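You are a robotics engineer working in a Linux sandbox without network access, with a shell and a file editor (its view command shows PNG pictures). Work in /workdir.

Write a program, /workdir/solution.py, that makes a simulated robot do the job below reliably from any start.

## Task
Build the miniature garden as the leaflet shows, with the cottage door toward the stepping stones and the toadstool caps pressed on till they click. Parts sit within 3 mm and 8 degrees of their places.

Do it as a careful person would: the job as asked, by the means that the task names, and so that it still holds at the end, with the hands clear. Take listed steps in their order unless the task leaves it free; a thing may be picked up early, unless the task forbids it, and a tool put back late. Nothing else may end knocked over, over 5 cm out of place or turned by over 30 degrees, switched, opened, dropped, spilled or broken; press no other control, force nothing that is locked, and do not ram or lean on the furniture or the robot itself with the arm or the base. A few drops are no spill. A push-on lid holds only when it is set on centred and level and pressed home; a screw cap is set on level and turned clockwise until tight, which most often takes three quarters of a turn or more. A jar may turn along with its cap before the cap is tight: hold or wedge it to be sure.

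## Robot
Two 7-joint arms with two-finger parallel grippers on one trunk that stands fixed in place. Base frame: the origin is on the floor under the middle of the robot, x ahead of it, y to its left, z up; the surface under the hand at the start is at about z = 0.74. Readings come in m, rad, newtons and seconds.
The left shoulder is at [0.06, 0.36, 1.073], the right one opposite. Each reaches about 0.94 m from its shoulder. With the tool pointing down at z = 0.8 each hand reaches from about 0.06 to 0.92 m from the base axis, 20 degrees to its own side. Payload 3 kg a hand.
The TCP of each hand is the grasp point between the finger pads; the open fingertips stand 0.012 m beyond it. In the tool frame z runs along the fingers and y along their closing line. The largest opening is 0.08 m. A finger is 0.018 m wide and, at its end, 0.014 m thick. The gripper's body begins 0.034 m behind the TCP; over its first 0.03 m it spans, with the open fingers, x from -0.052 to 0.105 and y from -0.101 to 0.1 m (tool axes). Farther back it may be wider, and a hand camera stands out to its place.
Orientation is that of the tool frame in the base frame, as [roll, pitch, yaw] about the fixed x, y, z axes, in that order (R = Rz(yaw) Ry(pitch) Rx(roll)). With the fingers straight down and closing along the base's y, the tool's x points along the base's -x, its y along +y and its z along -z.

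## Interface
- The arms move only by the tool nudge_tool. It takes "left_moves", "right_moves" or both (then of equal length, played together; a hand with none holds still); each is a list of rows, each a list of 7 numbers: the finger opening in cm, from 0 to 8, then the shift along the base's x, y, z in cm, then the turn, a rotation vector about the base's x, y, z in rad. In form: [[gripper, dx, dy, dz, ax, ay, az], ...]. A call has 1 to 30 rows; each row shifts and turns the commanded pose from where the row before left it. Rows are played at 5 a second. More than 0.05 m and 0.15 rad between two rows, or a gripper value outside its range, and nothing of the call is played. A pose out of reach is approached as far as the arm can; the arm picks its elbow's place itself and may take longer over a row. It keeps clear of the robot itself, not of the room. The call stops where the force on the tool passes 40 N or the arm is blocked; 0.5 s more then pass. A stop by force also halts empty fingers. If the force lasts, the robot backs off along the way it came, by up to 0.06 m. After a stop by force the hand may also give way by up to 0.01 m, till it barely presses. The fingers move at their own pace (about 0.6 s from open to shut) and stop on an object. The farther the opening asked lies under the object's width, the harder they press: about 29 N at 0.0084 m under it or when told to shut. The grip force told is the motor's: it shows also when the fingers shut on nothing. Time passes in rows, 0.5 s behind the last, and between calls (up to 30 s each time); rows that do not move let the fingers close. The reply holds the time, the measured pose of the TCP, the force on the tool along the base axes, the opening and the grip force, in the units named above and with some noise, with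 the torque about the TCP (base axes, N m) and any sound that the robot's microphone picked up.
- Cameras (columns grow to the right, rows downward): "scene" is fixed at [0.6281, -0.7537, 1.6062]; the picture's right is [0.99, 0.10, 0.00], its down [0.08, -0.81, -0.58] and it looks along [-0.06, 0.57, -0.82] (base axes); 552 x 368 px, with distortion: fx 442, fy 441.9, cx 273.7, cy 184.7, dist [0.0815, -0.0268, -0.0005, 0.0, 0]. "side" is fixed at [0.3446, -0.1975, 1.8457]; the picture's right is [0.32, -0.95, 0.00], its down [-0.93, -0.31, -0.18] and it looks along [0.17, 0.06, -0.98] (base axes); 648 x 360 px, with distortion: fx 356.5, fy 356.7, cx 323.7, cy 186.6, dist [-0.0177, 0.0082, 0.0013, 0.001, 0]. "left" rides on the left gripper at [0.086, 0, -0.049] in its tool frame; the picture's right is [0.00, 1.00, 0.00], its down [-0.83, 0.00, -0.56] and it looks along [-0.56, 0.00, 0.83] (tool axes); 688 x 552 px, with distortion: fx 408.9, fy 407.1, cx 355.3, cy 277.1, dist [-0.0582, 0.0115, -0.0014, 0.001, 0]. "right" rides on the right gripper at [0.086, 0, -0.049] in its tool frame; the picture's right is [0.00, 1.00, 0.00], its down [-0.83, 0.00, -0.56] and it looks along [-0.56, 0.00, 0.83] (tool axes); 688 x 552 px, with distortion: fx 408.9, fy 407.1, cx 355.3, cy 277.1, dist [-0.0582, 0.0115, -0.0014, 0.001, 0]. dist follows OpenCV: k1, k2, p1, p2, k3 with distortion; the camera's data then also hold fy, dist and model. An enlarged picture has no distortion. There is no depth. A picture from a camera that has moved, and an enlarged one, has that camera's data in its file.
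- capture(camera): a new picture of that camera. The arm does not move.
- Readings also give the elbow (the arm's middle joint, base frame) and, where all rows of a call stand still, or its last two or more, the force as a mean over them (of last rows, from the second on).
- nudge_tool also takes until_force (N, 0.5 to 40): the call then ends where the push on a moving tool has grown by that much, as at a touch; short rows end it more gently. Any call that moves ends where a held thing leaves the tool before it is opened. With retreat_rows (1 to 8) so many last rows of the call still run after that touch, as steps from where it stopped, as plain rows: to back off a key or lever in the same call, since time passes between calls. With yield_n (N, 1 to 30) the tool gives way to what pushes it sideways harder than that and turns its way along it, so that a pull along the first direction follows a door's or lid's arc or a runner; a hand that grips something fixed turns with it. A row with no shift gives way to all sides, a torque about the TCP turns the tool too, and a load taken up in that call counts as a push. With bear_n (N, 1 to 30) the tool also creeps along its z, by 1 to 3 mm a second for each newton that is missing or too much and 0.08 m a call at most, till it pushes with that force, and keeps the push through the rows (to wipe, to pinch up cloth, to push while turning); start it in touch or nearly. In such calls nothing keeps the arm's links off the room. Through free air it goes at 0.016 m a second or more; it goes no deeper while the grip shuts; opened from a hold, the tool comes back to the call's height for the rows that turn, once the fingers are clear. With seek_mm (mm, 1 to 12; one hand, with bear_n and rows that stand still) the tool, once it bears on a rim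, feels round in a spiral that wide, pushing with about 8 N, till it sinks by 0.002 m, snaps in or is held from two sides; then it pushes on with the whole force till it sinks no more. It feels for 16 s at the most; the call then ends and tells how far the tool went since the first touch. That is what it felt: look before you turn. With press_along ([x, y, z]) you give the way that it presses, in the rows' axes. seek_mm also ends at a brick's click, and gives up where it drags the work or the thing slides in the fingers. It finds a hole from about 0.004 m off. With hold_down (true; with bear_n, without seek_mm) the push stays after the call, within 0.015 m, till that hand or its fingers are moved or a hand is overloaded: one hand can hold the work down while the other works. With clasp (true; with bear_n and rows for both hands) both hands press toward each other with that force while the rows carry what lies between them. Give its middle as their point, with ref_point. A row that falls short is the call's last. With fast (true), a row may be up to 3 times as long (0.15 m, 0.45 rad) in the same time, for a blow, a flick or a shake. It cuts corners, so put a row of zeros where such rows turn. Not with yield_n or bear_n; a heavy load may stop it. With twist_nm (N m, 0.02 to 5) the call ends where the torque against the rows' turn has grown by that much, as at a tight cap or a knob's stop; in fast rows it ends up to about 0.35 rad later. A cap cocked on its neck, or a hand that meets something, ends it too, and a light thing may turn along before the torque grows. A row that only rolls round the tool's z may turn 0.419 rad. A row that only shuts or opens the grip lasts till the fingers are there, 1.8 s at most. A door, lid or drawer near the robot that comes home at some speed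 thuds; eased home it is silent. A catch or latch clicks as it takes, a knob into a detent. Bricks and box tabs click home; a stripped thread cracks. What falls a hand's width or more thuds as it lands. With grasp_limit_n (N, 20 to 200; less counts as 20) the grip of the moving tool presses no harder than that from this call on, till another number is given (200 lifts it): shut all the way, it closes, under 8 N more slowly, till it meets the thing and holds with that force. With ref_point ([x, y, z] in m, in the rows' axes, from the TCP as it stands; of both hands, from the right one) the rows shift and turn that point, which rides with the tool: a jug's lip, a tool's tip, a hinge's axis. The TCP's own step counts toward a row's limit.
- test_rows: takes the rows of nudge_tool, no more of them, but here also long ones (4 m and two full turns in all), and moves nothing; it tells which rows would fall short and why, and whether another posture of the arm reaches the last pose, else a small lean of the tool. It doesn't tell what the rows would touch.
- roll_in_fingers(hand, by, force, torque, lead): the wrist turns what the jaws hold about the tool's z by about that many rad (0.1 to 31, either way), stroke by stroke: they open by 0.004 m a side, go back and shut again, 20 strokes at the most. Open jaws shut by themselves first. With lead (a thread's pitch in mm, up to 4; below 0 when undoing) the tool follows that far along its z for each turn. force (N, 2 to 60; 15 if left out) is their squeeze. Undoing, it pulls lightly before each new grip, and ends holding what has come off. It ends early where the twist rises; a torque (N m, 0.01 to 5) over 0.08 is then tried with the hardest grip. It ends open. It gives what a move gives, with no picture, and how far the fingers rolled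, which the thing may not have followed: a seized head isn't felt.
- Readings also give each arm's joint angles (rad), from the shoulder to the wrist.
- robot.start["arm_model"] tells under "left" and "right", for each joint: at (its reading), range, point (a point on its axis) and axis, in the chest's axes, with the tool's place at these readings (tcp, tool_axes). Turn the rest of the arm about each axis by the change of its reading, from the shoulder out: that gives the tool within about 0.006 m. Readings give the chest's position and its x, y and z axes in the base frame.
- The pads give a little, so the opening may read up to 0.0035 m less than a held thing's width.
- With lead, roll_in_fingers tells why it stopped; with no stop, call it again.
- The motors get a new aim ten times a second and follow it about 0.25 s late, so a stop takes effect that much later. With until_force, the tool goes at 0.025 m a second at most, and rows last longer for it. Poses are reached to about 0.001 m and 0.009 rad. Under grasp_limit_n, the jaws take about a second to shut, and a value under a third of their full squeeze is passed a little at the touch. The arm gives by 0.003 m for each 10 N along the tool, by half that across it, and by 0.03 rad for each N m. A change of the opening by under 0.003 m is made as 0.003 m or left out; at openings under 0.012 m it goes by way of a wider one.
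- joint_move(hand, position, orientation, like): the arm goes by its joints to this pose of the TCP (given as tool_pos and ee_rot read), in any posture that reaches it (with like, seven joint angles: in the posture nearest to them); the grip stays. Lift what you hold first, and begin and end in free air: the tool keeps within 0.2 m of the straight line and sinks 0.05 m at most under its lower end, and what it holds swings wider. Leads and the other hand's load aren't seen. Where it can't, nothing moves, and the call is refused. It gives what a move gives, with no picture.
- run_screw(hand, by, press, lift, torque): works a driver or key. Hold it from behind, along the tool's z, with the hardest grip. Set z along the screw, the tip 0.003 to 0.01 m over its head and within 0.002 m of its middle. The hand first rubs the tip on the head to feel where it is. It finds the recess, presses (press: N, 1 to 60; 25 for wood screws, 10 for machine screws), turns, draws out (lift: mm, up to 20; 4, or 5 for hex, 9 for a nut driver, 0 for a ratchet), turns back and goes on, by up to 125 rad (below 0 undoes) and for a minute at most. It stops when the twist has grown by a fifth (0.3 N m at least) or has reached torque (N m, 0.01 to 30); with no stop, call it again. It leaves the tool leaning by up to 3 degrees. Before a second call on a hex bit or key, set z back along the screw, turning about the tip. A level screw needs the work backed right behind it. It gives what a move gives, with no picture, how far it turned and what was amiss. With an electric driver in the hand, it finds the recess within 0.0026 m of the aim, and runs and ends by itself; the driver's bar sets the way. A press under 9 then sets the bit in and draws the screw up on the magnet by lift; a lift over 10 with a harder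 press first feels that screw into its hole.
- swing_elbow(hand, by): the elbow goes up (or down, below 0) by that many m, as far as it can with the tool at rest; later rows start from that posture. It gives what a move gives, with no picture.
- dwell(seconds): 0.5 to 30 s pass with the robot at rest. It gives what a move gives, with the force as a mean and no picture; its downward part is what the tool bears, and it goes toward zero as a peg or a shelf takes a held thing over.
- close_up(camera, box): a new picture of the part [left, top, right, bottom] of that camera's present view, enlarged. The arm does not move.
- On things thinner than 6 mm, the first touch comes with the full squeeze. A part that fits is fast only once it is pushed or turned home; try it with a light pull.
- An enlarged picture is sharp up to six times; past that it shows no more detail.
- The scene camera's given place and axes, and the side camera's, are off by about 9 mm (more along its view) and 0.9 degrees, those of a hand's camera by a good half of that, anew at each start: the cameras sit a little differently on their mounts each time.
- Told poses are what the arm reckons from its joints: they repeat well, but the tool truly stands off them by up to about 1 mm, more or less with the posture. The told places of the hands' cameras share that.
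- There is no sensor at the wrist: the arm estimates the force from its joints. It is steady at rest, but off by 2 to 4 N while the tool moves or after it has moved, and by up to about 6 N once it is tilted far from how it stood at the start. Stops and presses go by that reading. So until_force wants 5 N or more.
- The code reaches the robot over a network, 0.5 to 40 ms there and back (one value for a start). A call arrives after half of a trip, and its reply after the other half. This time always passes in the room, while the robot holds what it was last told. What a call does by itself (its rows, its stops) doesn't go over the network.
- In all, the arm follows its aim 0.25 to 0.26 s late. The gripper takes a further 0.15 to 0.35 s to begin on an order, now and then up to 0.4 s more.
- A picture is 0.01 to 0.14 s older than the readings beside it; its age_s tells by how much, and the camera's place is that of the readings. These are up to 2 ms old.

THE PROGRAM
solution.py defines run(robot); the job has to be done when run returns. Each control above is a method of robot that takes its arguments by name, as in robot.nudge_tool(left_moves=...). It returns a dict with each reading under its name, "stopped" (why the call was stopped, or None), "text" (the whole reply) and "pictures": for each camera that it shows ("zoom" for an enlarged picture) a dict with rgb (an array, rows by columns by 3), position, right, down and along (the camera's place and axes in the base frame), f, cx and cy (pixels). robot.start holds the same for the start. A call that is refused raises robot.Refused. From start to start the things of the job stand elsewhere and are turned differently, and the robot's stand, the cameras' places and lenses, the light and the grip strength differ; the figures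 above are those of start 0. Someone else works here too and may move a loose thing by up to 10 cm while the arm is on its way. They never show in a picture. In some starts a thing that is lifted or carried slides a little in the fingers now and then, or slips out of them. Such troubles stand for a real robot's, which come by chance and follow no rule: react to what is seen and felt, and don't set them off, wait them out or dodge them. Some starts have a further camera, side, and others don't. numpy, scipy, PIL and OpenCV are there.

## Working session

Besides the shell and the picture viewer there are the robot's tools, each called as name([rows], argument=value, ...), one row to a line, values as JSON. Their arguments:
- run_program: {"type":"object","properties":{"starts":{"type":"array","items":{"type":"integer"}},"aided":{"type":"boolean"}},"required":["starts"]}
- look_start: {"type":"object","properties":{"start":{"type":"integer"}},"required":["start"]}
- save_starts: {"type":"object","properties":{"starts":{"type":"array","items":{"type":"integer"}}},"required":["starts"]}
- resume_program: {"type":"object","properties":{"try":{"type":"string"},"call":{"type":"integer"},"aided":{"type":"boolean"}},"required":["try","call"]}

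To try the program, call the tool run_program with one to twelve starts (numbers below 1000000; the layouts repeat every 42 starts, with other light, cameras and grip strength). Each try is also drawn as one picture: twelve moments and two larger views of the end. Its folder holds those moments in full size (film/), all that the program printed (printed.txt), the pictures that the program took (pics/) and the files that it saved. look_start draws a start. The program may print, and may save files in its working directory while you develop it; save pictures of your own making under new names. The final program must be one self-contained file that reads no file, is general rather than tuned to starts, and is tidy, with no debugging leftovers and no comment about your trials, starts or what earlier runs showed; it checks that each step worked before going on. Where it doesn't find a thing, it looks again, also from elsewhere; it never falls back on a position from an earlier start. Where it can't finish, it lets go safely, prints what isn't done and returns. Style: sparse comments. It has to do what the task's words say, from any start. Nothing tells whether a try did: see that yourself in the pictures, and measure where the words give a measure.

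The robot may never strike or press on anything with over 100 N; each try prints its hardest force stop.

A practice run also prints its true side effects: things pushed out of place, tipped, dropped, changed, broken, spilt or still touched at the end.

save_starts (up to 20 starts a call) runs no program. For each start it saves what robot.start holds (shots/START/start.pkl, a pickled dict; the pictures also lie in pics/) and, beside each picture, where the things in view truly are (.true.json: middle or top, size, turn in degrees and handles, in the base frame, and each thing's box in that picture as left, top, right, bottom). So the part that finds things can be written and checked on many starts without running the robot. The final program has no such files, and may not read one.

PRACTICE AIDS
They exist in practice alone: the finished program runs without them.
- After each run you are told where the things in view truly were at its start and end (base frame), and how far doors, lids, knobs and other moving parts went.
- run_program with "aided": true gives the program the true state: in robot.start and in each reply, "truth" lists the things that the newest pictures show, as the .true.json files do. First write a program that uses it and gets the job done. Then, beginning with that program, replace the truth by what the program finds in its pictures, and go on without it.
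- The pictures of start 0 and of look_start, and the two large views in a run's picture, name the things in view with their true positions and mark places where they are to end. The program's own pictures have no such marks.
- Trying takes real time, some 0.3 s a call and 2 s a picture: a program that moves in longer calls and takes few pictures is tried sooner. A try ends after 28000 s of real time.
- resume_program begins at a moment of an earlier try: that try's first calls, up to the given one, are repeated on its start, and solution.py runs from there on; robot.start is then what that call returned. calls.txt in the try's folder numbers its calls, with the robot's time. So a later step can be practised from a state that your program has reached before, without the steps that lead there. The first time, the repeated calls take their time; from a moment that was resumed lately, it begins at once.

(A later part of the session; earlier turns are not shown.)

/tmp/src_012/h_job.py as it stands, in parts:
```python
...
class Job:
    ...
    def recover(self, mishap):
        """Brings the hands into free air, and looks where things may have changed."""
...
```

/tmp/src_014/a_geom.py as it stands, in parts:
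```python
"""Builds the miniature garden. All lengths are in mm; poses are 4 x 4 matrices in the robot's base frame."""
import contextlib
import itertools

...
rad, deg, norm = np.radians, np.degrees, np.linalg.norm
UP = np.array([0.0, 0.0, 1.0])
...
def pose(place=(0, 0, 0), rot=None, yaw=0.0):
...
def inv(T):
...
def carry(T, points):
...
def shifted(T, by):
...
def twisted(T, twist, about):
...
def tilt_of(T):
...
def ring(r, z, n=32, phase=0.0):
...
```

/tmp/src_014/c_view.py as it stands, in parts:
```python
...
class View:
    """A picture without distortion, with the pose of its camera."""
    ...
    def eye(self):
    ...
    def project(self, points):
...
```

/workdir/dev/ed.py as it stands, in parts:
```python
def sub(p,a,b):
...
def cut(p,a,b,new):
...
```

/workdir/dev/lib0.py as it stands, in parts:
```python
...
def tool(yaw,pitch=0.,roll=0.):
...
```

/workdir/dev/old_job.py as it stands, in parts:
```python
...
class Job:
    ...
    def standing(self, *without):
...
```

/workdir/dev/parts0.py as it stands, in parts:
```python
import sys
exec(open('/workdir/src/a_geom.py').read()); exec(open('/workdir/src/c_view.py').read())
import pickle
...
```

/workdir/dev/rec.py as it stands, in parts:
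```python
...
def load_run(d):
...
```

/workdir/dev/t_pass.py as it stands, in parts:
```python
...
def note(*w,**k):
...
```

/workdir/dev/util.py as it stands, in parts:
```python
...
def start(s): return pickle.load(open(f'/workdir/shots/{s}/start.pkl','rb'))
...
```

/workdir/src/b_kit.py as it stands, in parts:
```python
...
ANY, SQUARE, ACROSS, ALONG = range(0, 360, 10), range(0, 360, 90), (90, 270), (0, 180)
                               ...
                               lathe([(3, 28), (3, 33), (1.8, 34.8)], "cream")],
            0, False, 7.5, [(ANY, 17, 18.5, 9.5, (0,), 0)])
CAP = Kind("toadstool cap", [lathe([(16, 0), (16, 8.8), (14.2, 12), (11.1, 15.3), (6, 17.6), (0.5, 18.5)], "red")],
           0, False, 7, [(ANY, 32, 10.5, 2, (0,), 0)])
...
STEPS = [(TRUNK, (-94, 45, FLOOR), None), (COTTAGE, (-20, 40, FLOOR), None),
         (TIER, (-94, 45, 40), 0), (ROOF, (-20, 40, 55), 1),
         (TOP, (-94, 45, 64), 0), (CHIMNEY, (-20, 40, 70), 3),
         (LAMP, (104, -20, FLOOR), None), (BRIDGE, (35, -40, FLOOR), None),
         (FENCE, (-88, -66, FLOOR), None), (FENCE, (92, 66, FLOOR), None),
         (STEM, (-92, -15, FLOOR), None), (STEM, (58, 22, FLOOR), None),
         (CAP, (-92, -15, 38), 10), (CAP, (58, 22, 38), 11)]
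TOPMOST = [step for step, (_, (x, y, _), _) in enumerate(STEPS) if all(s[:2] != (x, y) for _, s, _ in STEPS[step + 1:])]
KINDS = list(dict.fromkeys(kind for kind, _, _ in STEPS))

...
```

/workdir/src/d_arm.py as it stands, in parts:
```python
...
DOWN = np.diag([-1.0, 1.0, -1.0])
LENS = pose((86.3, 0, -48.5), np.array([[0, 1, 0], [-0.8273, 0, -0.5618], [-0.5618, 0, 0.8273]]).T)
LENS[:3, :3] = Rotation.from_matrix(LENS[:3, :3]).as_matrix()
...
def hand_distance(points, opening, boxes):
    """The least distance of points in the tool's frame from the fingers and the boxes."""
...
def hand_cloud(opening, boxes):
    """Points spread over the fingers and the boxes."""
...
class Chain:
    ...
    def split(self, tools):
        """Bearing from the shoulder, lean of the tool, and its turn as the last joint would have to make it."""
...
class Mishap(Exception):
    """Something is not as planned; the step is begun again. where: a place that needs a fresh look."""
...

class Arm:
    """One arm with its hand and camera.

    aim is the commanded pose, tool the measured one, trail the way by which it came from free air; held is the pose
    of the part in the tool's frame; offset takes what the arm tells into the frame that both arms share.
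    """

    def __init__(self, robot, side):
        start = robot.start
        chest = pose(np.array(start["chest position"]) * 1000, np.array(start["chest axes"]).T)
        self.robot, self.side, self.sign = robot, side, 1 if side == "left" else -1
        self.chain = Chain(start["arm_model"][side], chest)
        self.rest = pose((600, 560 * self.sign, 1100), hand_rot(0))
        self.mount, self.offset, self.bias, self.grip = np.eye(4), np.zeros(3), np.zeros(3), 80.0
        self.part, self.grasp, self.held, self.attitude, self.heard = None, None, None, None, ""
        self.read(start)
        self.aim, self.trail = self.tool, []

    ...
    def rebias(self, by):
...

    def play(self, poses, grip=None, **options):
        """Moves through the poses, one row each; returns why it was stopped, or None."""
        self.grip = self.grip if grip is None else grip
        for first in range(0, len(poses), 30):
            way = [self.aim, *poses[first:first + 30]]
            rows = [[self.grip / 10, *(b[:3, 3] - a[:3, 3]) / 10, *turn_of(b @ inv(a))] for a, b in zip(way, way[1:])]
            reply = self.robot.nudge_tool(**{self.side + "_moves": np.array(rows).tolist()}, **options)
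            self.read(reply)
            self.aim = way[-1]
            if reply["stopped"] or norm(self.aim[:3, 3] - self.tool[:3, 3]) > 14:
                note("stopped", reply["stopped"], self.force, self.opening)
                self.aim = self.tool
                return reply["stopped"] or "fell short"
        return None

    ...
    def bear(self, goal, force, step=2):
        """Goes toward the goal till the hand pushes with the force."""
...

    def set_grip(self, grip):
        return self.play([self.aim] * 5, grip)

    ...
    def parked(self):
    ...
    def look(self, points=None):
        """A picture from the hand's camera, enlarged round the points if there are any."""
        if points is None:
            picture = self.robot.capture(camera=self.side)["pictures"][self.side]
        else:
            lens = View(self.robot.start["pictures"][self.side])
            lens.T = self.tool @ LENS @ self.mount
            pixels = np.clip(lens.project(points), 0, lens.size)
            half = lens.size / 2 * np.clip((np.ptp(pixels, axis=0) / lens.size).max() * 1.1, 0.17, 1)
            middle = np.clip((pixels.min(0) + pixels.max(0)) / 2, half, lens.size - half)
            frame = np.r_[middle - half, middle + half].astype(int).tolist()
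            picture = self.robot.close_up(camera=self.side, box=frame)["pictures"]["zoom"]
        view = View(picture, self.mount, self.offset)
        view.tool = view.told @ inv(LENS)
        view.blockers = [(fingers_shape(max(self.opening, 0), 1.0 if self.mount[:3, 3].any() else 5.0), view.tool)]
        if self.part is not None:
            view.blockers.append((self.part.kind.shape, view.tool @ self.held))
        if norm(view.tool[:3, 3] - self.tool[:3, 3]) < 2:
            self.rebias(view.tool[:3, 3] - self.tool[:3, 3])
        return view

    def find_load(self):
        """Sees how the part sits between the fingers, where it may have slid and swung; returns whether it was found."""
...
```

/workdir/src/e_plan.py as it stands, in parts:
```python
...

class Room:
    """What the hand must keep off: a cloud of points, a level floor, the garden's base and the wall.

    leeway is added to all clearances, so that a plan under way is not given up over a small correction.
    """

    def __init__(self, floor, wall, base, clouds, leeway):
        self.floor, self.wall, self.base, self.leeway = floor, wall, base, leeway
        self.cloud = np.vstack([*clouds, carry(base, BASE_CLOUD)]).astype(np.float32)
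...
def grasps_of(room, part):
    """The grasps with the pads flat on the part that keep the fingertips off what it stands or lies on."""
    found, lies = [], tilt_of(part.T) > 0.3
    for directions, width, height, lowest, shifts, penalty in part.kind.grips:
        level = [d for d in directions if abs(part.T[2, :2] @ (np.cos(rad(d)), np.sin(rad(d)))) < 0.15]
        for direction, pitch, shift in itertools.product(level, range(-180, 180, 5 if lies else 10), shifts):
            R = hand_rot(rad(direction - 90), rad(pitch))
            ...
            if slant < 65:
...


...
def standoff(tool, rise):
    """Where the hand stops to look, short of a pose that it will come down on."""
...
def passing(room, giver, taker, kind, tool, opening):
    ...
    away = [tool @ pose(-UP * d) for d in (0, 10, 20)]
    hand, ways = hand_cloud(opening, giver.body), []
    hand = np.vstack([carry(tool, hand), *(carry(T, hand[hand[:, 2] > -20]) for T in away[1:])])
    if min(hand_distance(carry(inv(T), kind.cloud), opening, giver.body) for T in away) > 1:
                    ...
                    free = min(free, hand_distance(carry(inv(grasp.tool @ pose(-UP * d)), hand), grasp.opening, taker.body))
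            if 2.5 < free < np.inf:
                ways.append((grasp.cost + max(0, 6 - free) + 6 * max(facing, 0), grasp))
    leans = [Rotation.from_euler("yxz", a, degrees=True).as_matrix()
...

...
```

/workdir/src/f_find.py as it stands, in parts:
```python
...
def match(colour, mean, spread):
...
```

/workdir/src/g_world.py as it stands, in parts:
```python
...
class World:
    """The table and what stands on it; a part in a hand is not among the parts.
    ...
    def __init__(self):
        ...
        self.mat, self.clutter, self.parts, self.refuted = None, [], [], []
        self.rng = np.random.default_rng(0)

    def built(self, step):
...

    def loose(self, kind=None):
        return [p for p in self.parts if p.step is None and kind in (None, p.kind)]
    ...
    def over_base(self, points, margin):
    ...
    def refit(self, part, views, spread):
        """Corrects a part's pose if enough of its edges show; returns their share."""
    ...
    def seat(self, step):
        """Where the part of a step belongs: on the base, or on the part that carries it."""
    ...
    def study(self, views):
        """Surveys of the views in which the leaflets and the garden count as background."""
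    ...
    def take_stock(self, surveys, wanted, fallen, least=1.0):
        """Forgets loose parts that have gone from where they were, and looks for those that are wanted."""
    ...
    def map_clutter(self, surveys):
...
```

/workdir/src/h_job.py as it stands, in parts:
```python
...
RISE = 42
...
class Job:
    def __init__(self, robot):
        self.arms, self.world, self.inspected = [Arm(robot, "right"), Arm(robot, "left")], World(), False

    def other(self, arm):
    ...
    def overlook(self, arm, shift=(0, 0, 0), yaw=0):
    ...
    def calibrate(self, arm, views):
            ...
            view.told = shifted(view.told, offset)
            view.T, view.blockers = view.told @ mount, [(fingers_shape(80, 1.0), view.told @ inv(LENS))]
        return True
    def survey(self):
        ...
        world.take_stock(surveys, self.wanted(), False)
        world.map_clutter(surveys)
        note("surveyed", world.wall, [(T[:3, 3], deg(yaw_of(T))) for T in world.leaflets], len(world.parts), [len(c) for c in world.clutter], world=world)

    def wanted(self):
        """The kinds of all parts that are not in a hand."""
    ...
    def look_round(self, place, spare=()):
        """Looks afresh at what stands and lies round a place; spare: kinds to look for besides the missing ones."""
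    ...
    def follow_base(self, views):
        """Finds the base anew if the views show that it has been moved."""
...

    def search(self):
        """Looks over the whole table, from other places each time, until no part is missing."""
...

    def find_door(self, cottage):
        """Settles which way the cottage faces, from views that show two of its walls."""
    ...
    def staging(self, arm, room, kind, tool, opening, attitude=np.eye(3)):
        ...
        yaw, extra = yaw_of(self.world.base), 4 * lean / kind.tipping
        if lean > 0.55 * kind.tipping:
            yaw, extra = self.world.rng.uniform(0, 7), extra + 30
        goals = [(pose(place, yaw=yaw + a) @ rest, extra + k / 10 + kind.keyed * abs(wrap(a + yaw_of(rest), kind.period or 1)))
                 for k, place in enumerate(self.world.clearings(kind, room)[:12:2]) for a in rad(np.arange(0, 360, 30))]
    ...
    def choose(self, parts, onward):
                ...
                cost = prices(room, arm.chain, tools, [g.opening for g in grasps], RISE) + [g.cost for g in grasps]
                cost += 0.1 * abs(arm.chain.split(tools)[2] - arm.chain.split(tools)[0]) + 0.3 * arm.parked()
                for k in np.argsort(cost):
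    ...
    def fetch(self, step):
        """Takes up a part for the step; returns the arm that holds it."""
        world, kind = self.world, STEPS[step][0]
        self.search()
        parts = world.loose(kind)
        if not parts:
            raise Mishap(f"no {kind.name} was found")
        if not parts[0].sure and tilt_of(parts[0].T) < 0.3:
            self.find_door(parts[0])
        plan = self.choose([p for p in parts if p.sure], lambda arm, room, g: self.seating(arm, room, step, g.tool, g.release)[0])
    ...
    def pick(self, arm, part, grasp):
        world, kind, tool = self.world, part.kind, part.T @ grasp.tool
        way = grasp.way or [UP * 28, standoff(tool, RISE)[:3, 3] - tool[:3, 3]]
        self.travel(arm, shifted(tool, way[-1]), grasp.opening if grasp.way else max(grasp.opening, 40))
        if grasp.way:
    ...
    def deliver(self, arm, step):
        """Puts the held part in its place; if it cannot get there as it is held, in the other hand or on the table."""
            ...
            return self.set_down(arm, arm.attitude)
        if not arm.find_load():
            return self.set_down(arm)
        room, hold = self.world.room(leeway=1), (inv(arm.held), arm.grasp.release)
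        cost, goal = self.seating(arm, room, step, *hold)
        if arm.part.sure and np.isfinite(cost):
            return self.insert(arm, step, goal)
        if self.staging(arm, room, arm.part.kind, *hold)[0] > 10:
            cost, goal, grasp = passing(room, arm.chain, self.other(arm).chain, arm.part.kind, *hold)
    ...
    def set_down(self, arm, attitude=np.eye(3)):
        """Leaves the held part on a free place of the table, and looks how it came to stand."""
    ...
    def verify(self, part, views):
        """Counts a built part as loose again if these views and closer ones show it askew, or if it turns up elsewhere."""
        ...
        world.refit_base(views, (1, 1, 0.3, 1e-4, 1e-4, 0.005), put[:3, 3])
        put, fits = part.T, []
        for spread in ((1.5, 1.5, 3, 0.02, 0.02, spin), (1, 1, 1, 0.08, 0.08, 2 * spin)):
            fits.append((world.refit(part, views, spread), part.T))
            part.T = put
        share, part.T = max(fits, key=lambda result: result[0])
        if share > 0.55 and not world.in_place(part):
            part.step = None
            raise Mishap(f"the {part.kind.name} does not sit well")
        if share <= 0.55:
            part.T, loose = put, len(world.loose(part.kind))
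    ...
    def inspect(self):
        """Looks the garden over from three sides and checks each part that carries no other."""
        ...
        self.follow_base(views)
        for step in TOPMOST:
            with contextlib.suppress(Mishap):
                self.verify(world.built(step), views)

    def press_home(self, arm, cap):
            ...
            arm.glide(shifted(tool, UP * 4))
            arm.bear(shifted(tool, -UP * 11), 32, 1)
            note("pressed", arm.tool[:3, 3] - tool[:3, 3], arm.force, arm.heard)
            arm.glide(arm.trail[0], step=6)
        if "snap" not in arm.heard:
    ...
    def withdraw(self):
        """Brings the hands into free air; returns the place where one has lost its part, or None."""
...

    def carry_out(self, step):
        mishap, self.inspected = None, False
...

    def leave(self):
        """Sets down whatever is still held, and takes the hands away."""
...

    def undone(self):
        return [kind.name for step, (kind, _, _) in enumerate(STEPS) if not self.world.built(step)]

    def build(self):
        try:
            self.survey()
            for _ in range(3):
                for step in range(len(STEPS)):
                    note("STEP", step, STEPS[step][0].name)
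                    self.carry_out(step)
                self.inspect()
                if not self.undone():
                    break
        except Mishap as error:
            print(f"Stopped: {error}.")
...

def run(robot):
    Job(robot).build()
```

```bash
cd /workdir/dev; python3 - <<'E'
from rec import *
import re
np.set_printoptions(precision=2,suppress=True,linewidth=200)
for run,ns in (('015_start5',(438,439,440,441,445,446,447,488,489)),('014_start12',(678,679,680,681))):
    st,L=load_run(run); print('==',run)
    for n in ns:
        name,k,r=L[n-1]; side='left' if 'left_moves' in k else 'right'
        t=[l for l in r['text'].split('\n') if not re.match(r'(left|right)[_ ]|chest|time_s',l)]
        m=np.array(k[side+'_moves'])
        print(n,r['time_s'],k.get('until_force'),len(m),m[:,1:4].sum(0)*10,np.array(r[side+'_tool_pos'])*1000,r[side+'_ft_force'],r['stopped'],t)
E
grep -n "43[89]\|44[0-7] " ../runs/015_start5/calls.txt | head -12 | cut -c1-250
```

```text
== 015_start5
438 1047.4 10 8 [  0.34   0.1  -14.79] [639.3  13.1 792.3] [1.1, -1.1, 7.9] None []
439 1048.8 25 4 [ 0.  0. -3.] [639.8  13.6 792. ] [-0.5, -0.1, 12.9] None []
440 1049.7 None 2 [0.98 0.98 8.08] [639.6  13.5 792.7] [0.6, -0.6, 1.5] None []
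441 1051.5 None 5 [0. 0. 0.] [639.6  13.5 792.7] [1.1, -0.2, -0.1] None []
445 1058.0 None 4 [  0.01   0.14 -26.11] [640.3  11.8 813.3] [0.6, 0.1, -0.4] None []
446 1061.7 32 16 [  0.07   0.14 -15.17] [642.4  13.2 808.4] [0.5, -1.0, 16.3] None ['heard: snap']
447 1063.9 None 8 [-0.01 -0.14 41.11] [640.3  11.8 839.8] [2.2, -0.9, -1.6] None []
488 1148.4 32 16 [  0.07   0.14 -15.04] [ 678.8 -139.7  809.8] [-0.3, 1.1, 15.7] None []
489 1150.5 None 8 [ 0.14 -0.02 41.07] [ 677.1 -138.4  840.5] [0.0, 1.1, -0.6] None ['heard: snap']
== 014_start12
678 1550.6 10 8 [  0.08   0.01 -14.73] [763.   38.6 794.8] [-0.8, 0.4, 7.5] None []
679 1551.9 25 4 [ 0.  0. -3.] [763.6  39.2 794.5] [-2.5, -0.5, 11.8] None []
680 1552.8 None 2 [1.33 0.95 8.08] [763.   39.  795.2] [-0.1, 1.0, 0.0] None []
681 1554.8 None 5 [0. 0. 0.] [763.6  39.4 794.7] [0.6, 1.2, 0.1] None ['heard: snap']
203:203 439.2 s nudge_tool
204:204 439.2 s capture
438:438 1047.4 s nudge_tool
439:439 1048.8 s nudge_tool
440:440 1049.7 s nudge_tool
441:441 1051.5 s nudge_tool
442:442 1055.0 s nudge_tool
443:443 1055.0 s close_up
444:444 1056.7 s nudge_tool
445:445 1058.0 s nudge_tool
446:446 1061.7 s nudge_tool
447:447 1063.9 s nudge_tool
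```

```bash
cd /workdir && cat runs/015_start13/printed.txt; awk '/STEP 9/{f=1} /STEP 10/{f=0} f' runs/015_start13/notes.txt | grep -v "sighting\|lawn" | cut -c1-230;  awk '/STEP 12/{f=1} f' runs/015_start13/notes.txt | grep -v "sighting\|lawn" | cut -c1-200 | head -50
```

```text
Step 2: the left arm was stopped: the held thing left the tool.
Step 4: the left arm was stopped: the held thing left the tool.
Step 5: the fir top is not where it was.
Step 5: the right arm was stopped: the held thing left the tool.
Step 6: the left arm was stopped: the held thing left the tool.
Step 8: the left arm was stopped: the held thing left the tool.
Step 9: the left arm was stopped: the held thing left the tool.
Step 10: the right arm was stopped: the held thing left the tool.
Step 10: the left arm was stopped: stopped in row 13 (left hand): the force on the tool changed by as much as was asked; the commanded pose now lies on the row's line, as far along as the tool got.
Step 10: the left arm was stopped: stopped in row 13 (left hand): the force on the tool changed by as much as was asked; the commanded pose now lies on the row's line, as far along as the tool got.
Step 13: the left arm was stopped: the held thing left the tool.
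Step 14: the toadstool cap has shifted in the hand.
The garden is built.
VERDICT ok 0 [1.74 0.   1.  ]
real time 1905 cpu 326
317 STEP 9 picket fence
317 chosen 5.4 ('right', array([ 681.23, -277.57,  739.51]), (4, 26, 0, 19, 90))
320 refit picket fence [ 681.49 -277.37  740.05] [0.26 0.2  0.54] [-0.    0.   -0.05] 0.95
323 grip 3.6 4 [-0.8  1.8 -1.7] [ 0.27 -0.32  0.95]
325 held [ 0.16 -0.3  -0.18] [-0.15  0.27 -0.31] tilt 0.14 0.95
330 DROP picket fence [ 680.95 -247.5   905.49] 869.99 [(array([ 395., -157.,  768.]), 0), (array([ 572., -456.,  758.]), 180)]
330 MISHAP the right arm was stopped: the held thing left the tool
337 doubtful picket fence [ 573.26 -451.6   777.55] 179.76 1.18
337 chosen inf None
341 refit picket fence [ 572.67 -455.16  775.45] [-0.59 -3.57 -2.1 ] [-0.4   0.12 -0.37] 0.68
341 chosen 23.05 ('right', array([ 572.67, -455.16,  775.45]), (54, 20, -135, 0, 0))
343 refit picket fence [ 573.14 -455.86  774.81] [ 0.47 -0.7  -0.64] [-0.12 -0.01  0.11] 0.96
346 grip 53.6 54 [ 0.4  2.  -2.5] [ 0.17 -0.74 -0.73]
348 held [ 0.45 -0.5   1.54] [ -0.14 -10.51  -0.29] tilt 169.06 0.91
348 hand over [640.   0. 940.] (4, 19, 0, 0, 90) [-0.38  0.88 -0.27] [-0.38 -0.88 -0.27]
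349 swing [-0.17  0.88  0.64  1.53  0.89  1.21 -1.14] [ 0.28  0.78  0.02  1.5   1.28  1.48 -1.25]
352 held [ 0.6  -0.07 -0.3 ] [-0.05 -1.29  0.07] tilt 73.58 0.91
354 stopped stopped in row 13 (left hand): the force on the tool changed by as much as was asked; the commanded pose now lies on the row's line, as far along as the tool got [-0.9  1.  -2. ] 16.6
354 MISHAP the left arm was stopped: stopped in row 13 (left hand): the force on the tool changed by as much as was asked; the commanded pose now lies on the row's line, as far along as the tool got
360 swing [ 1.22  0.62 -0.79  1.73  0.52  1.01  0.79] [0.54 0.47 0.   1.74 0.01 0.93 1.09]
366 held [ 0.25 -0.07 -0.11] [-0.06  0.32 -0.04] tilt 123.62 0.89
366 hand over [640.   0. 940.] (4, 19, 0, 0, 90) [-0.3   0.88 -0.36] [-0.3  -0.88 -0.36]
369 held [ 0.07 -0.02 -0.05] [-0.03  0.38 -0.08] tilt 68.88 0.87
371 stopped stopped in row 13 (left hand): the force on the tool changed by as much as was asked; the commanded pose now lies on the row's line, as far along as the tool got [-0.1  1.3 -1.9] 16.6
371 MISHAP the left arm was stopped: stopped in row 13 (left hand): the force on the tool changed by as much as was asked; the commanded pose now lies on the row's line, as far along as the tool got
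381 held [-0.02  0.    0.04] [ 0.01  0.14 -0.05] tilt 124.22 0.87
381 hand over [640.   0. 940.] (4, 19, 0, 0, 90) [-0.3   0.88 -0.36] [-0.3  -0.88 -0.36]
384 held [-0.03  0.02  0.01] [-0.    0.11  0.02] tilt 69.15 0.86
387 taken 3.6 4 [-2.4  1.1 -2.8] [ 0.42  0.67 -0.21  1.65  1.36  1.46  0.03] [ 0.07  0.71  0.33  1.62  1.11  1.21 -1.44]
390 held [-0.    0.17 -0.31] [-0.01 -0.5  -0.01] tilt 68.83 0.95
390 stage 0.2 [600.  70. 740.] 0.0
394 hover [-0.85 -0.86 26.69] [ 1.  -1.3  1.8]
395 down [-0.56 -1.25  0.99] [ 0.7  0.1 10.7] 
399 swing [ 1.09  0.62 -0.74  1.6   0.38  1.36 -0.24] [ 0.49  0.5  -0.    1.6  -0.    1.31  0.  ]
406 chosen 5.1 ('left', array([597.15,  67.83, 739.91]), (4, 26, 0, 19, 90))
408 refit picket fence [597.1   67.61 740.09] [-0.05 -0.22  0.18] [ 0.   -0.   -0.06] 0.96
411 grip 3.6 4 [ 2.  -1.4  2.7] [ 0.59 -0.5   0.54]
413 held [-0.06  0.96  0.15] [-0.2   0.44 -0.03] tilt 0.64 0.98
415 base [ 1.11 -0.8  -0.06] -0.23 0.77
416 held [ 0.01 -0.03  0.03] [ 0.12  0.03 -0.01] tilt 0.18 0.96
417 hover [-0.04  0.82 10.08] [ 2.  -0.7  1.3]
418 stopped stopped in row 8 (left hand): the force on the tool changed by as much as was asked; the commanded pose now lies on the row's line, as far along as the tool got [ 1.2 -0.9  2.6] 3.6
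418 down [ 0.59 -0.06 -0.11] [ 1.2 -0.9  2.6] 
422 refit picket fence [462.41  55.83 750.2 ] [ 0.25 -0.16  0.4 ] [ 0.08 -0.13 -0.1 ] 0.97
456 STEP 12 toadstool cap
456 chosen 0.01 ('left', array([636.52, -78.9 , 740.01]), (32, 10.5, 0, 0, 0))
458 refit toadstool cap [636.46 -78.42 740.08] [-0.06  0.48  0.07] [ 0. -0.  0.] 0.89
461 grip 31.0 32 [ 2.  -0.8  2.4] [-0.13  0.48 -0.75]
463 held [-0.44  0.51  0.49] [-0.15 -0.07  0.02] tilt 0.29 0.91
467 DROP toadstool cap [ 389.41 -112.36  837.07] 832.37 [(array([760.,  -5., 749.]), 0), (array([ 397., -283.,  756.]), 90)]
467 MISHAP the left arm was stopped: the held thing left the tool
474 base [0.77 0.11 0.15] -0.09 0.68
474 chosen 0.3 ('left', array([761.24,  -5.26, 740.18]), (32, 10.5, 0, 0, 0))
476 refit toadstool cap [761.05  -4.79 740.09] [-0.19  0.46 -0.09] [0. 0. 0.] 0.93
479 grip 31.0 32 [ 2.5 -0.7  1. ] [0.33 0.21 1.13]
482 held [-0.65  0.4   0.26] [ 0.12 -0.3  -0.03] tilt 0.5 0.82
484 refit toadstool stem [ 361.67 -118.16  750.01] [-0.13 -0.58  0.1 ] [0. 0. 0.] 0.95
486 held [ 0.01  0.03 -0.07] [ 0.03 -0.13 -0.  ] tilt 0.03 0.8
487 hover [-0.28 -0.3  10.39] [ 2.1 -1.8 -0.1]
488 stopped stopped in row 8 (left hand): the force on the tool changed by as much as was asked; the commanded pose now lies on the row's line, as far along as the tool got [ 2.1 -1.1  3. ] 31.0
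488 down [ 0.5  -1.19  0.89] [ 2.1 -1.1  3. ] 
489 press [ 0.28 -1.04 -0.7 ] [ 2.7 -0.5 17. ] snap
493 refit toadstool cap [ 361.36 -117.81  778.09] [-0.27  0.5   0.08] [ 0.02 -0.06  0.  ] 0.94
493 STEP 13 toadstool cap
493 chosen 10.03 ('right', array([ 401.04, -291.31,  754.72]), (32, 10.5, -45, 0, 0))
496 refit toadstool cap [ 400.5  -292.21  754.32] [-0.54 -0.89 -0.41] [0.37 0.19 0.15] 0.8
499 grip 31.0 32 [-0.4 -0.5 -2.5] [ 0.97  0.37 -0.15]
502 held [-1.93 -0.45 -0.98] [ -0.07 -16.89   0.01] tilt 72.63 0.88
503 swing [-0.21  0.65  0.82  2.1  -0.02  0.78 -1.99] [ 0.59  0.47  0.01  2.07  0.59  0.89 -2.4 ]
506 refit toadstool stem [461.82  -0.28 749.86] [-0.51 -0.48  0.14] [ 0. -0.  0.] 0.94
508 held [ 2.85 -0.42 -0.83] [-0.16 17.75  0.17] tilt 17.8 0.85
508 MISHAP the toadstool cap has shifted in the hand
510 held [-0.18 -0.08  0.17] [-0.07  0.09  0.08] tilt 17.9 0.87
512 refit toadstool stem [461.12   0.51 749.41] [-0.7   0.79 -0.45] [-0. -0. -0.] 0.92
513 held [-0.33 -0.    0.22] [ 0.17 -0.25 -0.37] tilt 0.25 0.94
514 hover [ 0.47 -0.93 10.02] [ 0.8 -1.8 -0.8]
515 stopped stopped in row 8 (right hand): the force on the tool changed by as much as was asked; the commanded pose now lies on the row's line, as far along as the tool got [-1.9  1.3  1.4] 31.0
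515 down [ 0.38 -0.02  1.21] [-1.9  1.3  1.4] 
516 press [ 0.59  1.   -0.9 ] [-2.8 -0.4 21.5] snap
520 refit toadstool cap [461.54   0.15 777.68] [ 0.38 -0.31  0.27] [-0.03 -0.13  0.  ] 0.81
527 base [ 0.3  -0.37 -0.28] 0.03 0.61
527 refit fir top [324.2  -71.14 802.79] [-1.13 -0.04 -0.87] [-0.42  0.4  -0.14] 0.82
527 refit chimney [389.19 -30.8  808.94] [-0.78 -0.51 -0.46] [ 0.39 -0.35  0.26] 0.84
527 refit lamp post [523.91  -6.29 748.88] [ 0.09 -0.   -1.11] [ 0.07 -0.01  0.37] 0.85
527 refit footbridge [480.61 -63.31 748.9 ] [-0.11  0.29 -0.34] [-0.19 -0.76  0.11] 0.64
527 refit picket fence [ 396.18 -157.22  750.12] [-0.24  0.39  0.1 ] [-0.11 -0.27  0.23] 0.68
527 refit picket fence [463.22  56.28 749.  ] [ 0.08  0.52 -1.14] [0.31 0.12 0.29] 0.61
527 refit toadstool cap [ 361.86 -118.47  777.14] [ 0.16 -0.25 -0.68] [0.   0.07 0.  ] 0.71
527 refit toadstool cap [461.92   0.22 776.89] [ 0.1   0.42 -0.51] [-0.21  0.07 -0.  ] 0.77
```

```bash
cd /workdir/dev && cp -r ../src /tmp/src_015 && cat ed.py t_lie.py t_pass.py t_plan.py t_det3.py; python3 - <<'E'
from ed import *
# lens
sub('d_arm.py',"LENS = pose((86.3, 0, -48.5),","LENS = pose((86, 0, -49),")
sub('d_arm.py','''    of the part in the tool's frame; offset takes what the arm tells into the frame that both arms share.
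''','''    of the part in the tool's frame, lens that of the camera as it is told, and mount takes it to the true one;
    offset takes what the arm tells into the frame that both arms share.
''')
sub('d_arm.py','''        self.mount, self.offset, self.bias, self.grip = np.eye(4), np.zeros(3), np.zeros(3), 80.0
        self.part, self.grasp, self.held, self.attitude, self.heard = None, None, None, None, ""
''','''        self.lens, self.mount, self.offset, self.bias, self.gaps = LENS, np.eye(4), np.zeros(3), np.zeros(3), []
        self.part, self.grasp, self.held, self.attitude = None, None, None, None
        self.grip, self.heard, self.misses = 80.0, "", 0
''')
sub('d_arm.py','''    def play(self, poses, grip=None, **options):
''','''    def reconcile(self, camera):
        """Splits the gaps between the told places of camera and tool into a bias of the readings and a shift of the lens."""
        gap = (camera @ inv(LENS))[:3, 3] - self.tool[:3, 3] + self.bias - self.offset
        self.gaps.append(np.c_[np.eye(3), camera[:3, :3], gap])
        rows = np.vstack([*self.gaps, 0.1 * np.eye(6, 7)])
        split = np.linalg.lstsq(rows[:, :6], rows[:, 6], rcond=None)[0]
        self.lens = LENS @ pose(split[3:])
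        self.rebias(split[:3] + self.offset - self.bias)

    def play(self, poses, grip=None, **options):
''')
sub('d_arm.py',"norm(self.aim[:3, 3] - self.tool[:3, 3]) > 14:","norm(self.aim[:3, 3] - self.tool[:3, 3]) > 14 + norm(self.force) / 2:")
sub('d_arm.py','''            lens = View(self.robot.start["pictures"][self.side])
            lens.T = self.tool @ LENS @ self.mount
            pixels = np.clip(lens.project(points), 0, lens.size)
            half = lens.size / 2 * np.clip((np.ptp(pixels, axis=0) / lens.size).max() * 1.1, 0.17, 1)
            middle = np.clip((pixels.min(0) + pixels.max(0)) / 2, half, lens.size - half)
''','''            whole = View(self.robot.start["pictures"][self.side])
            whole.T = self.tool @ self.lens @ self.mount
            pixels = np.clip(whole.project(points), 0, whole.size)
            half = whole.size / 2 * np.clip((np.ptp(pixels, axis=0) / whole.size).max() * 1.1, 0.17, 1)
            middle = np.clip((pixels.min(0) + pixels.max(0)) / 2, half, whole.size - half)
''')
sub('d_arm.py','''        view.tool = view.told @ inv(LENS)
''','''        self.reconcile(view.told)
        view.tool = view.told @ inv(self.lens)
''')
sub('d_arm.py','''        if norm(view.tool[:3, 3] - self.tool[:3, 3]) < 2:
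            self.rebias(view.tool[:3, 3] - self.tool[:3, 3])
''','')
sub('h_job.py',"view.told @ inv(LENS))]","view.told @ inv(arm.lens))]")
E
cat ../src/d_arm.py | sed -n '/def look/,/def find_load/p'
```

```text
def sub(p,a,b):
    p='/workdir/src/'+p; s=open(p).read(); assert s.count(a)==1,(p,a,s.count(a)); open(p,'w').write(s.replace(a,b))
def cut(p,a,b,new):
    p='/workdir/src/'+p; s=open(p).read(); i=s.index(a); j=s.index(b,i) if b else len(s); open(p,'w').write(s[:i]+new+s[j:])
from t_plan import *
j,w=prep('012_start3'); w.parts=[]; w.base=pose((520,-300,740))
for kind in KINDS:
    for T in kind.rests():
        p=Part(kind,pose((560,100,740),yaw=0.3)@T); w.parts=[p]; room=w.room(p); res=[]
        G=grasps_of(room,p); tools=np.array([p.T@g.tool for g in G])
        if not len(G): print(kind.name,deg(tilt_of(T)).round(),'no grasps'); continue
        for g,t in zip(G,tools):
            if room.clearance(t,g.opening,BODY)>2:
                res.append((deg(resting(kind,g.tool,g.release,np.eye(3))[1]),g.family[:3],round(deg(np.arccos(-t[2,2]))),np.sign(t[2,0])))
        print(kind.name,deg(tilt_of(T)).round(),'tip',deg(kind.tipping).round(),[tuple(map(str,r)) for r in sorted(res)[:2]])
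from t_plan import *
def note(*w,**k):
    if w[0]=='chosen': LAST[0]=w[1]
LAST=[0]
j,w=prep('012_start3'); w.parts=[]; w.base=pose((520,-300,740)); rng=np.random.default_rng(1)
for kind in KINDS[int(sys.argv[1])::2]:
    for T in kind.rests():
        if kind in(TRUNK,STEM,LAMP,TOP) and tilt_of(T)>3: continue
        p=Part(kind,pose((560,100,740),yaw=rng.uniform(0,7))@T); w.parts=[p]; t=time.time()
        plan=j.choose([p],lambda arm,room,g:j.righting(arm,room,kind,g.tool,g.release)); out=''
        if plan:
            a,_,g=plan; room=w.room(p); st=j.staging(a,room,kind,g.tool,g.release)[0]; out=f'{a.side} {g.family[:3]} stage {st:.0f}'
            if st>10:
                c,M,g2=passing(room,a.chain,j.other(a).chain,kind,g.tool,g.release)
                if g2: out+=f' pass {c:.1f} {g2.family[:4]} {(M@g.tool)[:3,2]} {(M@g2.tool)[:3,2]}'
        print(kind.name,deg(tilt_of(T)).round(),round(LAST[0],1),out,round(time.time()-t),'s',flush=True)
from replay import *
def note(*w,**k):
    if w[0] in('pinch',): print('   ',*w)
def prep(run):
    j=job_of(run); s=int(run.split('start')[1]); w0=j.world
    w,_=cached(run); j.world=w; w.parts=true_parts(s); w.clutter=[c for c in w0.clutter if all(norm(c[:,:2]-p.middle()[:2],axis=1).mean()>p.kind.span+15 for p in w.parts)]
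    return j,w
if __name__=='__main__':
  for run in sys.argv[1:]:
    j,w=prep(run); out=[]; t0=time.time(); print(run,[len(c) for c in w.clutter],w.wall)
    for step,(kind,_,_) in enumerate(STEPS):
        t=time.time(); parts=w.loose(kind); how='D'
        plan=j.choose(parts,lambda arm,room,g:j.seating(arm,room,step,g.tool,g.release)[0])
        if plan is None:
            how='S'; plan=j.choose(parts[:1],lambda arm,room,g:j.staging(arm,room,kind,g.tool,g.release)[0])
        if plan is None:
            how='P'; plan=j.choose_pinch(parts[0])
        p=plan[1] if plan else parts[0]
        if how!='D' or abs(plan[2].family[2])>20 or time.time()-t>10: print('  ',step,kind.name,how if plan else 'NONE',p.T[:2,3].round(),plan and (plan[0].side,plan[2].family),round(time.time()-t,1))
        p.T=w.seat(step); p.step=step
    print('  total',round(time.time()-t0))
from replay import *
for run in sys.argv[1:]:
    seen=[]
    def note(*w,**k):
        if w[0]=='sighting': seen.append(w)
    t=time.time(); w,views=cached(run); S=w.study(views); w.take_stock(S,[k for k,_,_ in STEPS],False); P=true_parts(int(run.split('start')[1]))
    err=lambda p:min([norm(p.T[:2,3]-q.T[:2,3]) for q in w.parts if q.kind is p.kind]+[999])
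    tr=lambda x:any(p.kind.name==x[1] and norm(p.T[:2,3]-x[2][:2])<6 for p in P)
    print(run,len(w.parts),'bad',[(p.kind.name,round(err(p))) for p in P if err(p)>2.5],'weak',[(x[1],round(float(x[-1]),2)) for x in seen if tr(x) and x[-1]<1.3],'false',[(x[1],round(float(x[-1]),2)) for x in seen if not tr(x) and x[-1]>.9],round(time.time()-t),flush=True)
    def look(self, points=None):
        """A picture from the hand's camera, enlarged round the points if there are any."""
        if points is None:
            picture = self.robot.capture(camera=self.side)["pictures"][self.side]
        else:
            whole = View(self.robot.start["pictures"][self.side])
            whole.T = self.tool @ self.lens @ self.mount
            pixels = np.clip(whole.project(points), 0, whole.size)
            half = whole.size / 2 * np.clip((np.ptp(pixels, axis=0) / whole.size).max() * 1.1, 0.17, 1)
            middle = np.clip((pixels.min(0) + pixels.max(0)) / 2, half, whole.size - half)
            frame = np.r_[middle - half, middle + half].astype(int).tolist()
            picture = self.robot.close_up(camera=self.side, box=frame)["pictures"]["zoom"]
        view = View(picture, self.mount, self.offset)
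        self.reconcile(view.told)
        view.tool = view.told @ inv(self.lens)
        view.blockers = [(fingers_shape(max(self.opening, 0), 1.0 if self.mount[:3, 3].any() else 5.0), view.tool)]
        if self.part is not None:
            view.blockers.append((self.part.kind.shape, view.tool @ self.held))
        return view

    def find_load(self):
```

```bash
cd /workdir/dev && python3 - <<'E'
from ed import *
cut('d_arm.py','    def reconcile(self, camera):','    def play(self','''    def reconcile(self, camera):
        """Splits the gaps between the told places of camera and tool into a bias of the readings and a shift of the lens."""
        gap = camera[:3, 3] - (self.tool @ LENS)[:3, 3] + self.bias - self.offset
        self.gaps.append(np.c_[np.eye(3), camera[:3, :3], gap])
        rows = np.vstack([*self.gaps, 0.1 * np.eye(6, 7)])
        self.rebias(np.linalg.lstsq(rows[:, :6], rows[:, 6], rcond=None)[0][:3] + self.offset - self.bias)
        self.lens = inv(self.tool) @ camera

''')
sub('d_arm.py','''        view.tool = view.told @ inv(self.lens)
''','''        view.tool = self.tool
''')
# world
sub('g_world.py','''    def loose(self, kind=None):''','''    def topmost(self):
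        """The built parts that carry no other."""
        built = sorted((p for p in self.parts if p.step is not None), key=lambda p: p.step)
        return list({STEPS[p.step][1][:2]: p for p in built}.values())

    def loose(self, kind=None):''')
sub('b_kit.py','''TOPMOST = [step for step, (_, (x, y, _), _) in enumerate(STEPS) if all(s[:2] != (x, y) for _, s, _ in STEPS[step + 1:])]
''','')
sub('b_kit.py',"0, False, 7.5, [(ANY, 17, 18.5, 9.5, (0,), 0)])","0, False, 7.5, [(ANY, 17, 18.5, 9.5, (0,), 0), (ANY, 16, 2, -12, (0,), 5)])")
# planning
sub('e_plan.py','''    found, lies = [], tilt_of(part.T) > 0.3
''','''    found, lies = [], tilt_of(part.T) > LEANING
''')
sub('e_plan.py','''        level = [d for d in directions if abs(part.T[2, :2] @ (np.cos(rad(d)), np.sin(rad(d)))) < 0.15]
''','''        level = [d for d in directions if abs(part.T[2, :2] @ (np.cos(rad(d)), np.sin(rad(d)))) < (0.15 if lies else 0.36)]
''')
sub('e_plan.py','''class Room:
''','''LEANING = 0.55  # The tilt up to which a part still counts as standing.


class Room:
''')
sub('e_plan.py','''    hand, ways = hand_cloud(opening, giver.body), []
''','''    hand, ways = hand_cloud(opening, giver.body + (-3, 3)), []
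''')
sub('e_plan.py','''            if 2.5 < free < np.inf:
''','''            if 2.5 < free < np.inf and hand_distance(carry(inv(grasp.tool), hand), grasp.width, taker.body) > 1:
''')
# job
sub('h_job.py','''        self.arms, self.world, self.inspected = [Arm(robot, "right"), Arm(robot, "left")], World(), False
''','''        self.arms, self.world = [Arm(robot, "right"), Arm(robot, "left")], World()
        self.inspected, self.searches = False, 0
''')
cut('h_job.py','    def search(self):','    def find_door','''    def search(self, kind):
        """Looks over the whole table, from other places each time, while parts are missing; longer for this kind."""
        world = self.world
        while len(world.parts) < len(self.wanted()):
            if self.searches >= (2 if world.loose(kind) else 6):
                return
            self.searches += 1
            shift, yaw = world.rng.uniform((-40, -40, 0), (20, 40, 20)), world.rng.uniform(10, 30) * (-1) ** self.searches
            views = [view for arm in self.arms for view in self.overlook(arm, shift, yaw)]
            self.follow_base(views)
            world.take_stock(world.study(views), self.wanted(), True)
        self.searches = 0

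''')
sub('h_job.py','''        if lean > 0.55 * kind.tipping:
            yaw, extra = self.world.rng.uniform(0, 7), extra + 30
''','''        if lean > 0.55 * kind.tipping:
            yaw, extra = self.world.rng.uniform(0, 7), extra + (20 if lean < 0.9 * kind.tipping else 40)
''')
sub('h_job.py',"+ 0.3 * arm.parked()","+ 0.3 * arm.parked() + 2 * arm.misses")
sub('h_job.py','''        self.search()
        parts = world.loose(kind)
        if not parts:
            raise Mishap(f"no {kind.name} was found")
        if not parts[0].sure and tilt_of(parts[0].T) < 0.3:
''','''        self.search(kind)
        parts = world.loose(kind)
        if not parts:
            raise Impasse(f"no {kind.name} was found")
        parts = [p for p in parts if norm(p.middle() - world.seat(step)[:3, 3]) < 2 * kind.span + 30] or parts
        if not parts[0].sure and tilt_of(parts[0].T) < LEANING:
''')
sub('h_job.py','''        way = grasp.way or [UP * 28, standoff(tool, RISE)[:3, 3] - tool[:3, 3]]
''','''        up = part.T[:3, 2] if tilt_of(part.T) < LEANING else UP
        way = grasp.way or [up * 28, standoff(tool, RISE)[:3, 3] - tool[:3, 3]]
''')
sub('h_job.py','''        if not arm.find_load():
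            return self.set_down(arm)
''','''        if not arm.find_load() or arm.part.kind is not STEPS[step][0]:
            return self.set_down(arm)
''')
sub('h_job.py','''            self.set_down(arm)
            raise Mishap(f"the {kind.name} does not go in")
        if kind is CAP and "snap" not in arm.heard:
            arm.bear(shifted(tool, -UP * 8), 25, 1)
            note("press", (arm.tool @ arm.held)[:3, 3] - goal[:3, 3], arm.force, arm.heard)
''','''            arm.misses += 1
            self.set_down(arm)
            raise Mishap(f"the {kind.name} does not go in", goal[:3, 3])
        if kind is CAP:
            arm.press(tool, 26)
''')
sub('d_arm.py','''    def set_grip(self, grip):''','''    def press(self, tool, force):
        """Pushes straight down at a tool pose, harder and harder, till something snaps or the force is reached."""
        for _ in range(7):
            if "snap" in self.heard or self.force[2] > force:
                break
            drift = (self.tool[:3, 3] - tool[:3, 3]) * (1, 1, 0)
            self.bear(shifted(self.aim, -0.6 * drift - UP * np.clip((force - self.force[2]) / 3, 2, 5)), 20, 1.5)
            note("press", self.tool[:3, 3] - tool[:3, 3], self.force, self.heard)

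    def set_grip(self, grip):''')
sub('d_arm.py','''class Arm:
''','''class Impasse(Exception):
    """The job cannot be finished."""


class Arm:
''')
cut('h_job.py','        put, fits = part.T, []','        if share > 0.55 and not','''        put, fits = part.T, []
        for lean in [(0, 0, 0), *ring(0.2, 0, 6), *ring(0.38, 0, 12)]:
            for spread in ((1.5, 1.5, 3, 0.02, 0.02, spin), (1, 1, 1, 0.07, 0.07, 0.15 if spin > 0.01 else spin)):
                part.T = twisted(put, np.r_[0, 0, 0, lean], put[:3, 3] + UP * 4)
                fits.append((world.refit(part, views, spread) - 0.05 * any(lean), part.T))
            if max(share for share, _ in fits) > 0.6:
                break
        share, part.T = max(fits, key=lambda result: result[0])
''')
sub('h_job.py','''        for step in TOPMOST:
            with contextlib.suppress(Mishap):
                self.verify(world.built(step), views)
''','''        for part in world.topmost():
            try:
                self.verify(part, views)
            except Mishap as error:
                if part in world.topmost():
                    raise
                print(f"Found that {error}.")
''')
sub('h_job.py','''            arm.bear(shifted(tool, -UP * 11), 32, 1)
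            note("pressed", arm.tool[:3, 3] - tool[:3, 3], arm.force, arm.heard)
''','''            arm.bear(shifted(tool, -UP * 4), 10)
            arm.press(tool, 30)
''')
cut('h_job.py','    def carry_out(self, step):','    def leave(self):','''    def recover(self, mishap):
        """Gets clear and looks afresh where something went wrong."""
        lost = self.withdraw()
        where = mishap.where if lost is None else lost
        if where is not None and self.world.surveyed:
            self.look_round(where)
            if self.world.topmost() and self.world.over_base(where, 0 if lost is None else 120):
                self.inspect()

    def assemble(self):
        """Works on the first open step until an inspection finds none."""
        attempts, mishap = collections.Counter(), None
        while max(attempts.values(), default=0) < 16:
            try:
                attempts[tuple(self.undone())] += 1
                if mishap is not None:
                    mishap, last = None, mishap
                    self.recover(last)
                if not self.world.surveyed:
                    self.survey()
                if not self.undone():
                    self.inspect()
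                if not self.undone():
                    return
                step = self.undone()[0]
                note("STEP", step, STEPS[step][0].name)
                self.deliver(next((arm for arm in self.arms if arm.part), None) or self.fetch(step), step)
                self.inspected = False
            except Mishap as error:
                print(f"Trying again: {error}.")
                note("MISHAP", error)
                mishap = error
        raise Impasse("too many attempts have failed")

''')
cut('h_job.py','    def undone(self):','def run(robot)','''    def undone(self):
        return [step for step in range(len(STEPS)) if not self.world.built(step)]

    def build(self):
        try:
            self.assemble()
        except Impasse as error:
            print(f"Stopped: {error}.")
        self.leave()
        names = [STEPS[step][0].name for step in self.undone()]
        print("Not done: " + ", ".join(names) if names else "The garden is built.")


''')
sub('h_job.py','''        world.map_clutter(surveys)
''','''        world.map_clutter(surveys)
        world.surveyed = True
''')
sub('g_world.py','''        self.rng = np.random.default_rng(0)
''','''        self.surveyed, self.rng = False, np.random.default_rng(0)
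''')
sub('a_geom.py','import contextlib\n','import collections\nimport contextlib\n')
E
sed -n '/def verify/,/def press_home/p' ../src/h_job.py
```

```text
    def verify(self, part, views):
        """Counts a built part as loose again if these views and closer ones show it askew, or if it turns up elsewhere."""
        world, put, place = self.world, part.T, part.middle()
        spin = 0.03 if part.kind.period else 1e-4
        if world.refit(part, views, (0.8, 0.8, 0.5, 0.015, 0.015, spin)) > 0.6 and world.in_place(part):
            return
        part.T, views = put, list(self.watch(self.nearer_arm(place), place, ((170, 50, 0), (170, -50, 0))))
        world.refit_base(views, (1, 1, 0.3, 1e-4, 1e-4, 0.005), put[:3, 3])
        put, fits = part.T, []
        for lean in [(0, 0, 0), *ring(0.2, 0, 6), *ring(0.38, 0, 12)]:
            for spread in ((1.5, 1.5, 3, 0.02, 0.02, spin), (1, 1, 1, 0.07, 0.07, 0.15 if spin > 0.01 else spin)):
                part.T = twisted(put, np.r_[0, 0, 0, lean], put[:3, 3] + UP * 4)
                fits.append((world.refit(part, views, spread) - 0.05 * any(lean), part.T))
            if max(share for share, _ in fits) > 0.6:
                break
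        share, part.T = max(fits, key=lambda result: result[0])
        if share > 0.55 and not world.in_place(part):
            part.step = None
            raise Mishap(f"the {part.kind.name} does not sit well")
        if share <= 0.55:
            part.T, loose = put, len(world.loose(part.kind))
            self.look_round(place, [part.kind])
            if len(world.loose(part.kind)) > loose:
                world.parts.remove(part)
                raise Mishap(f"the {part.kind.name} has left its place")

    def inspect(self):
        """Looks the garden over from three sides and checks each part that carries no other."""
        world = self.world
        middle = carry(world.base, UP * 40)
        views = list(self.watch(self.nearer_arm(middle), middle, ((250, 0, 0), (250, 90, 0), (250, -90, 0))))
        self.follow_base(views)
        for part in world.topmost():
            try:
                self.verify(part, views)
            except Mishap as error:
                if part in world.topmost():
                    raise
                print(f"Found that {error}.")

    def press_home(self, arm, cap):
```

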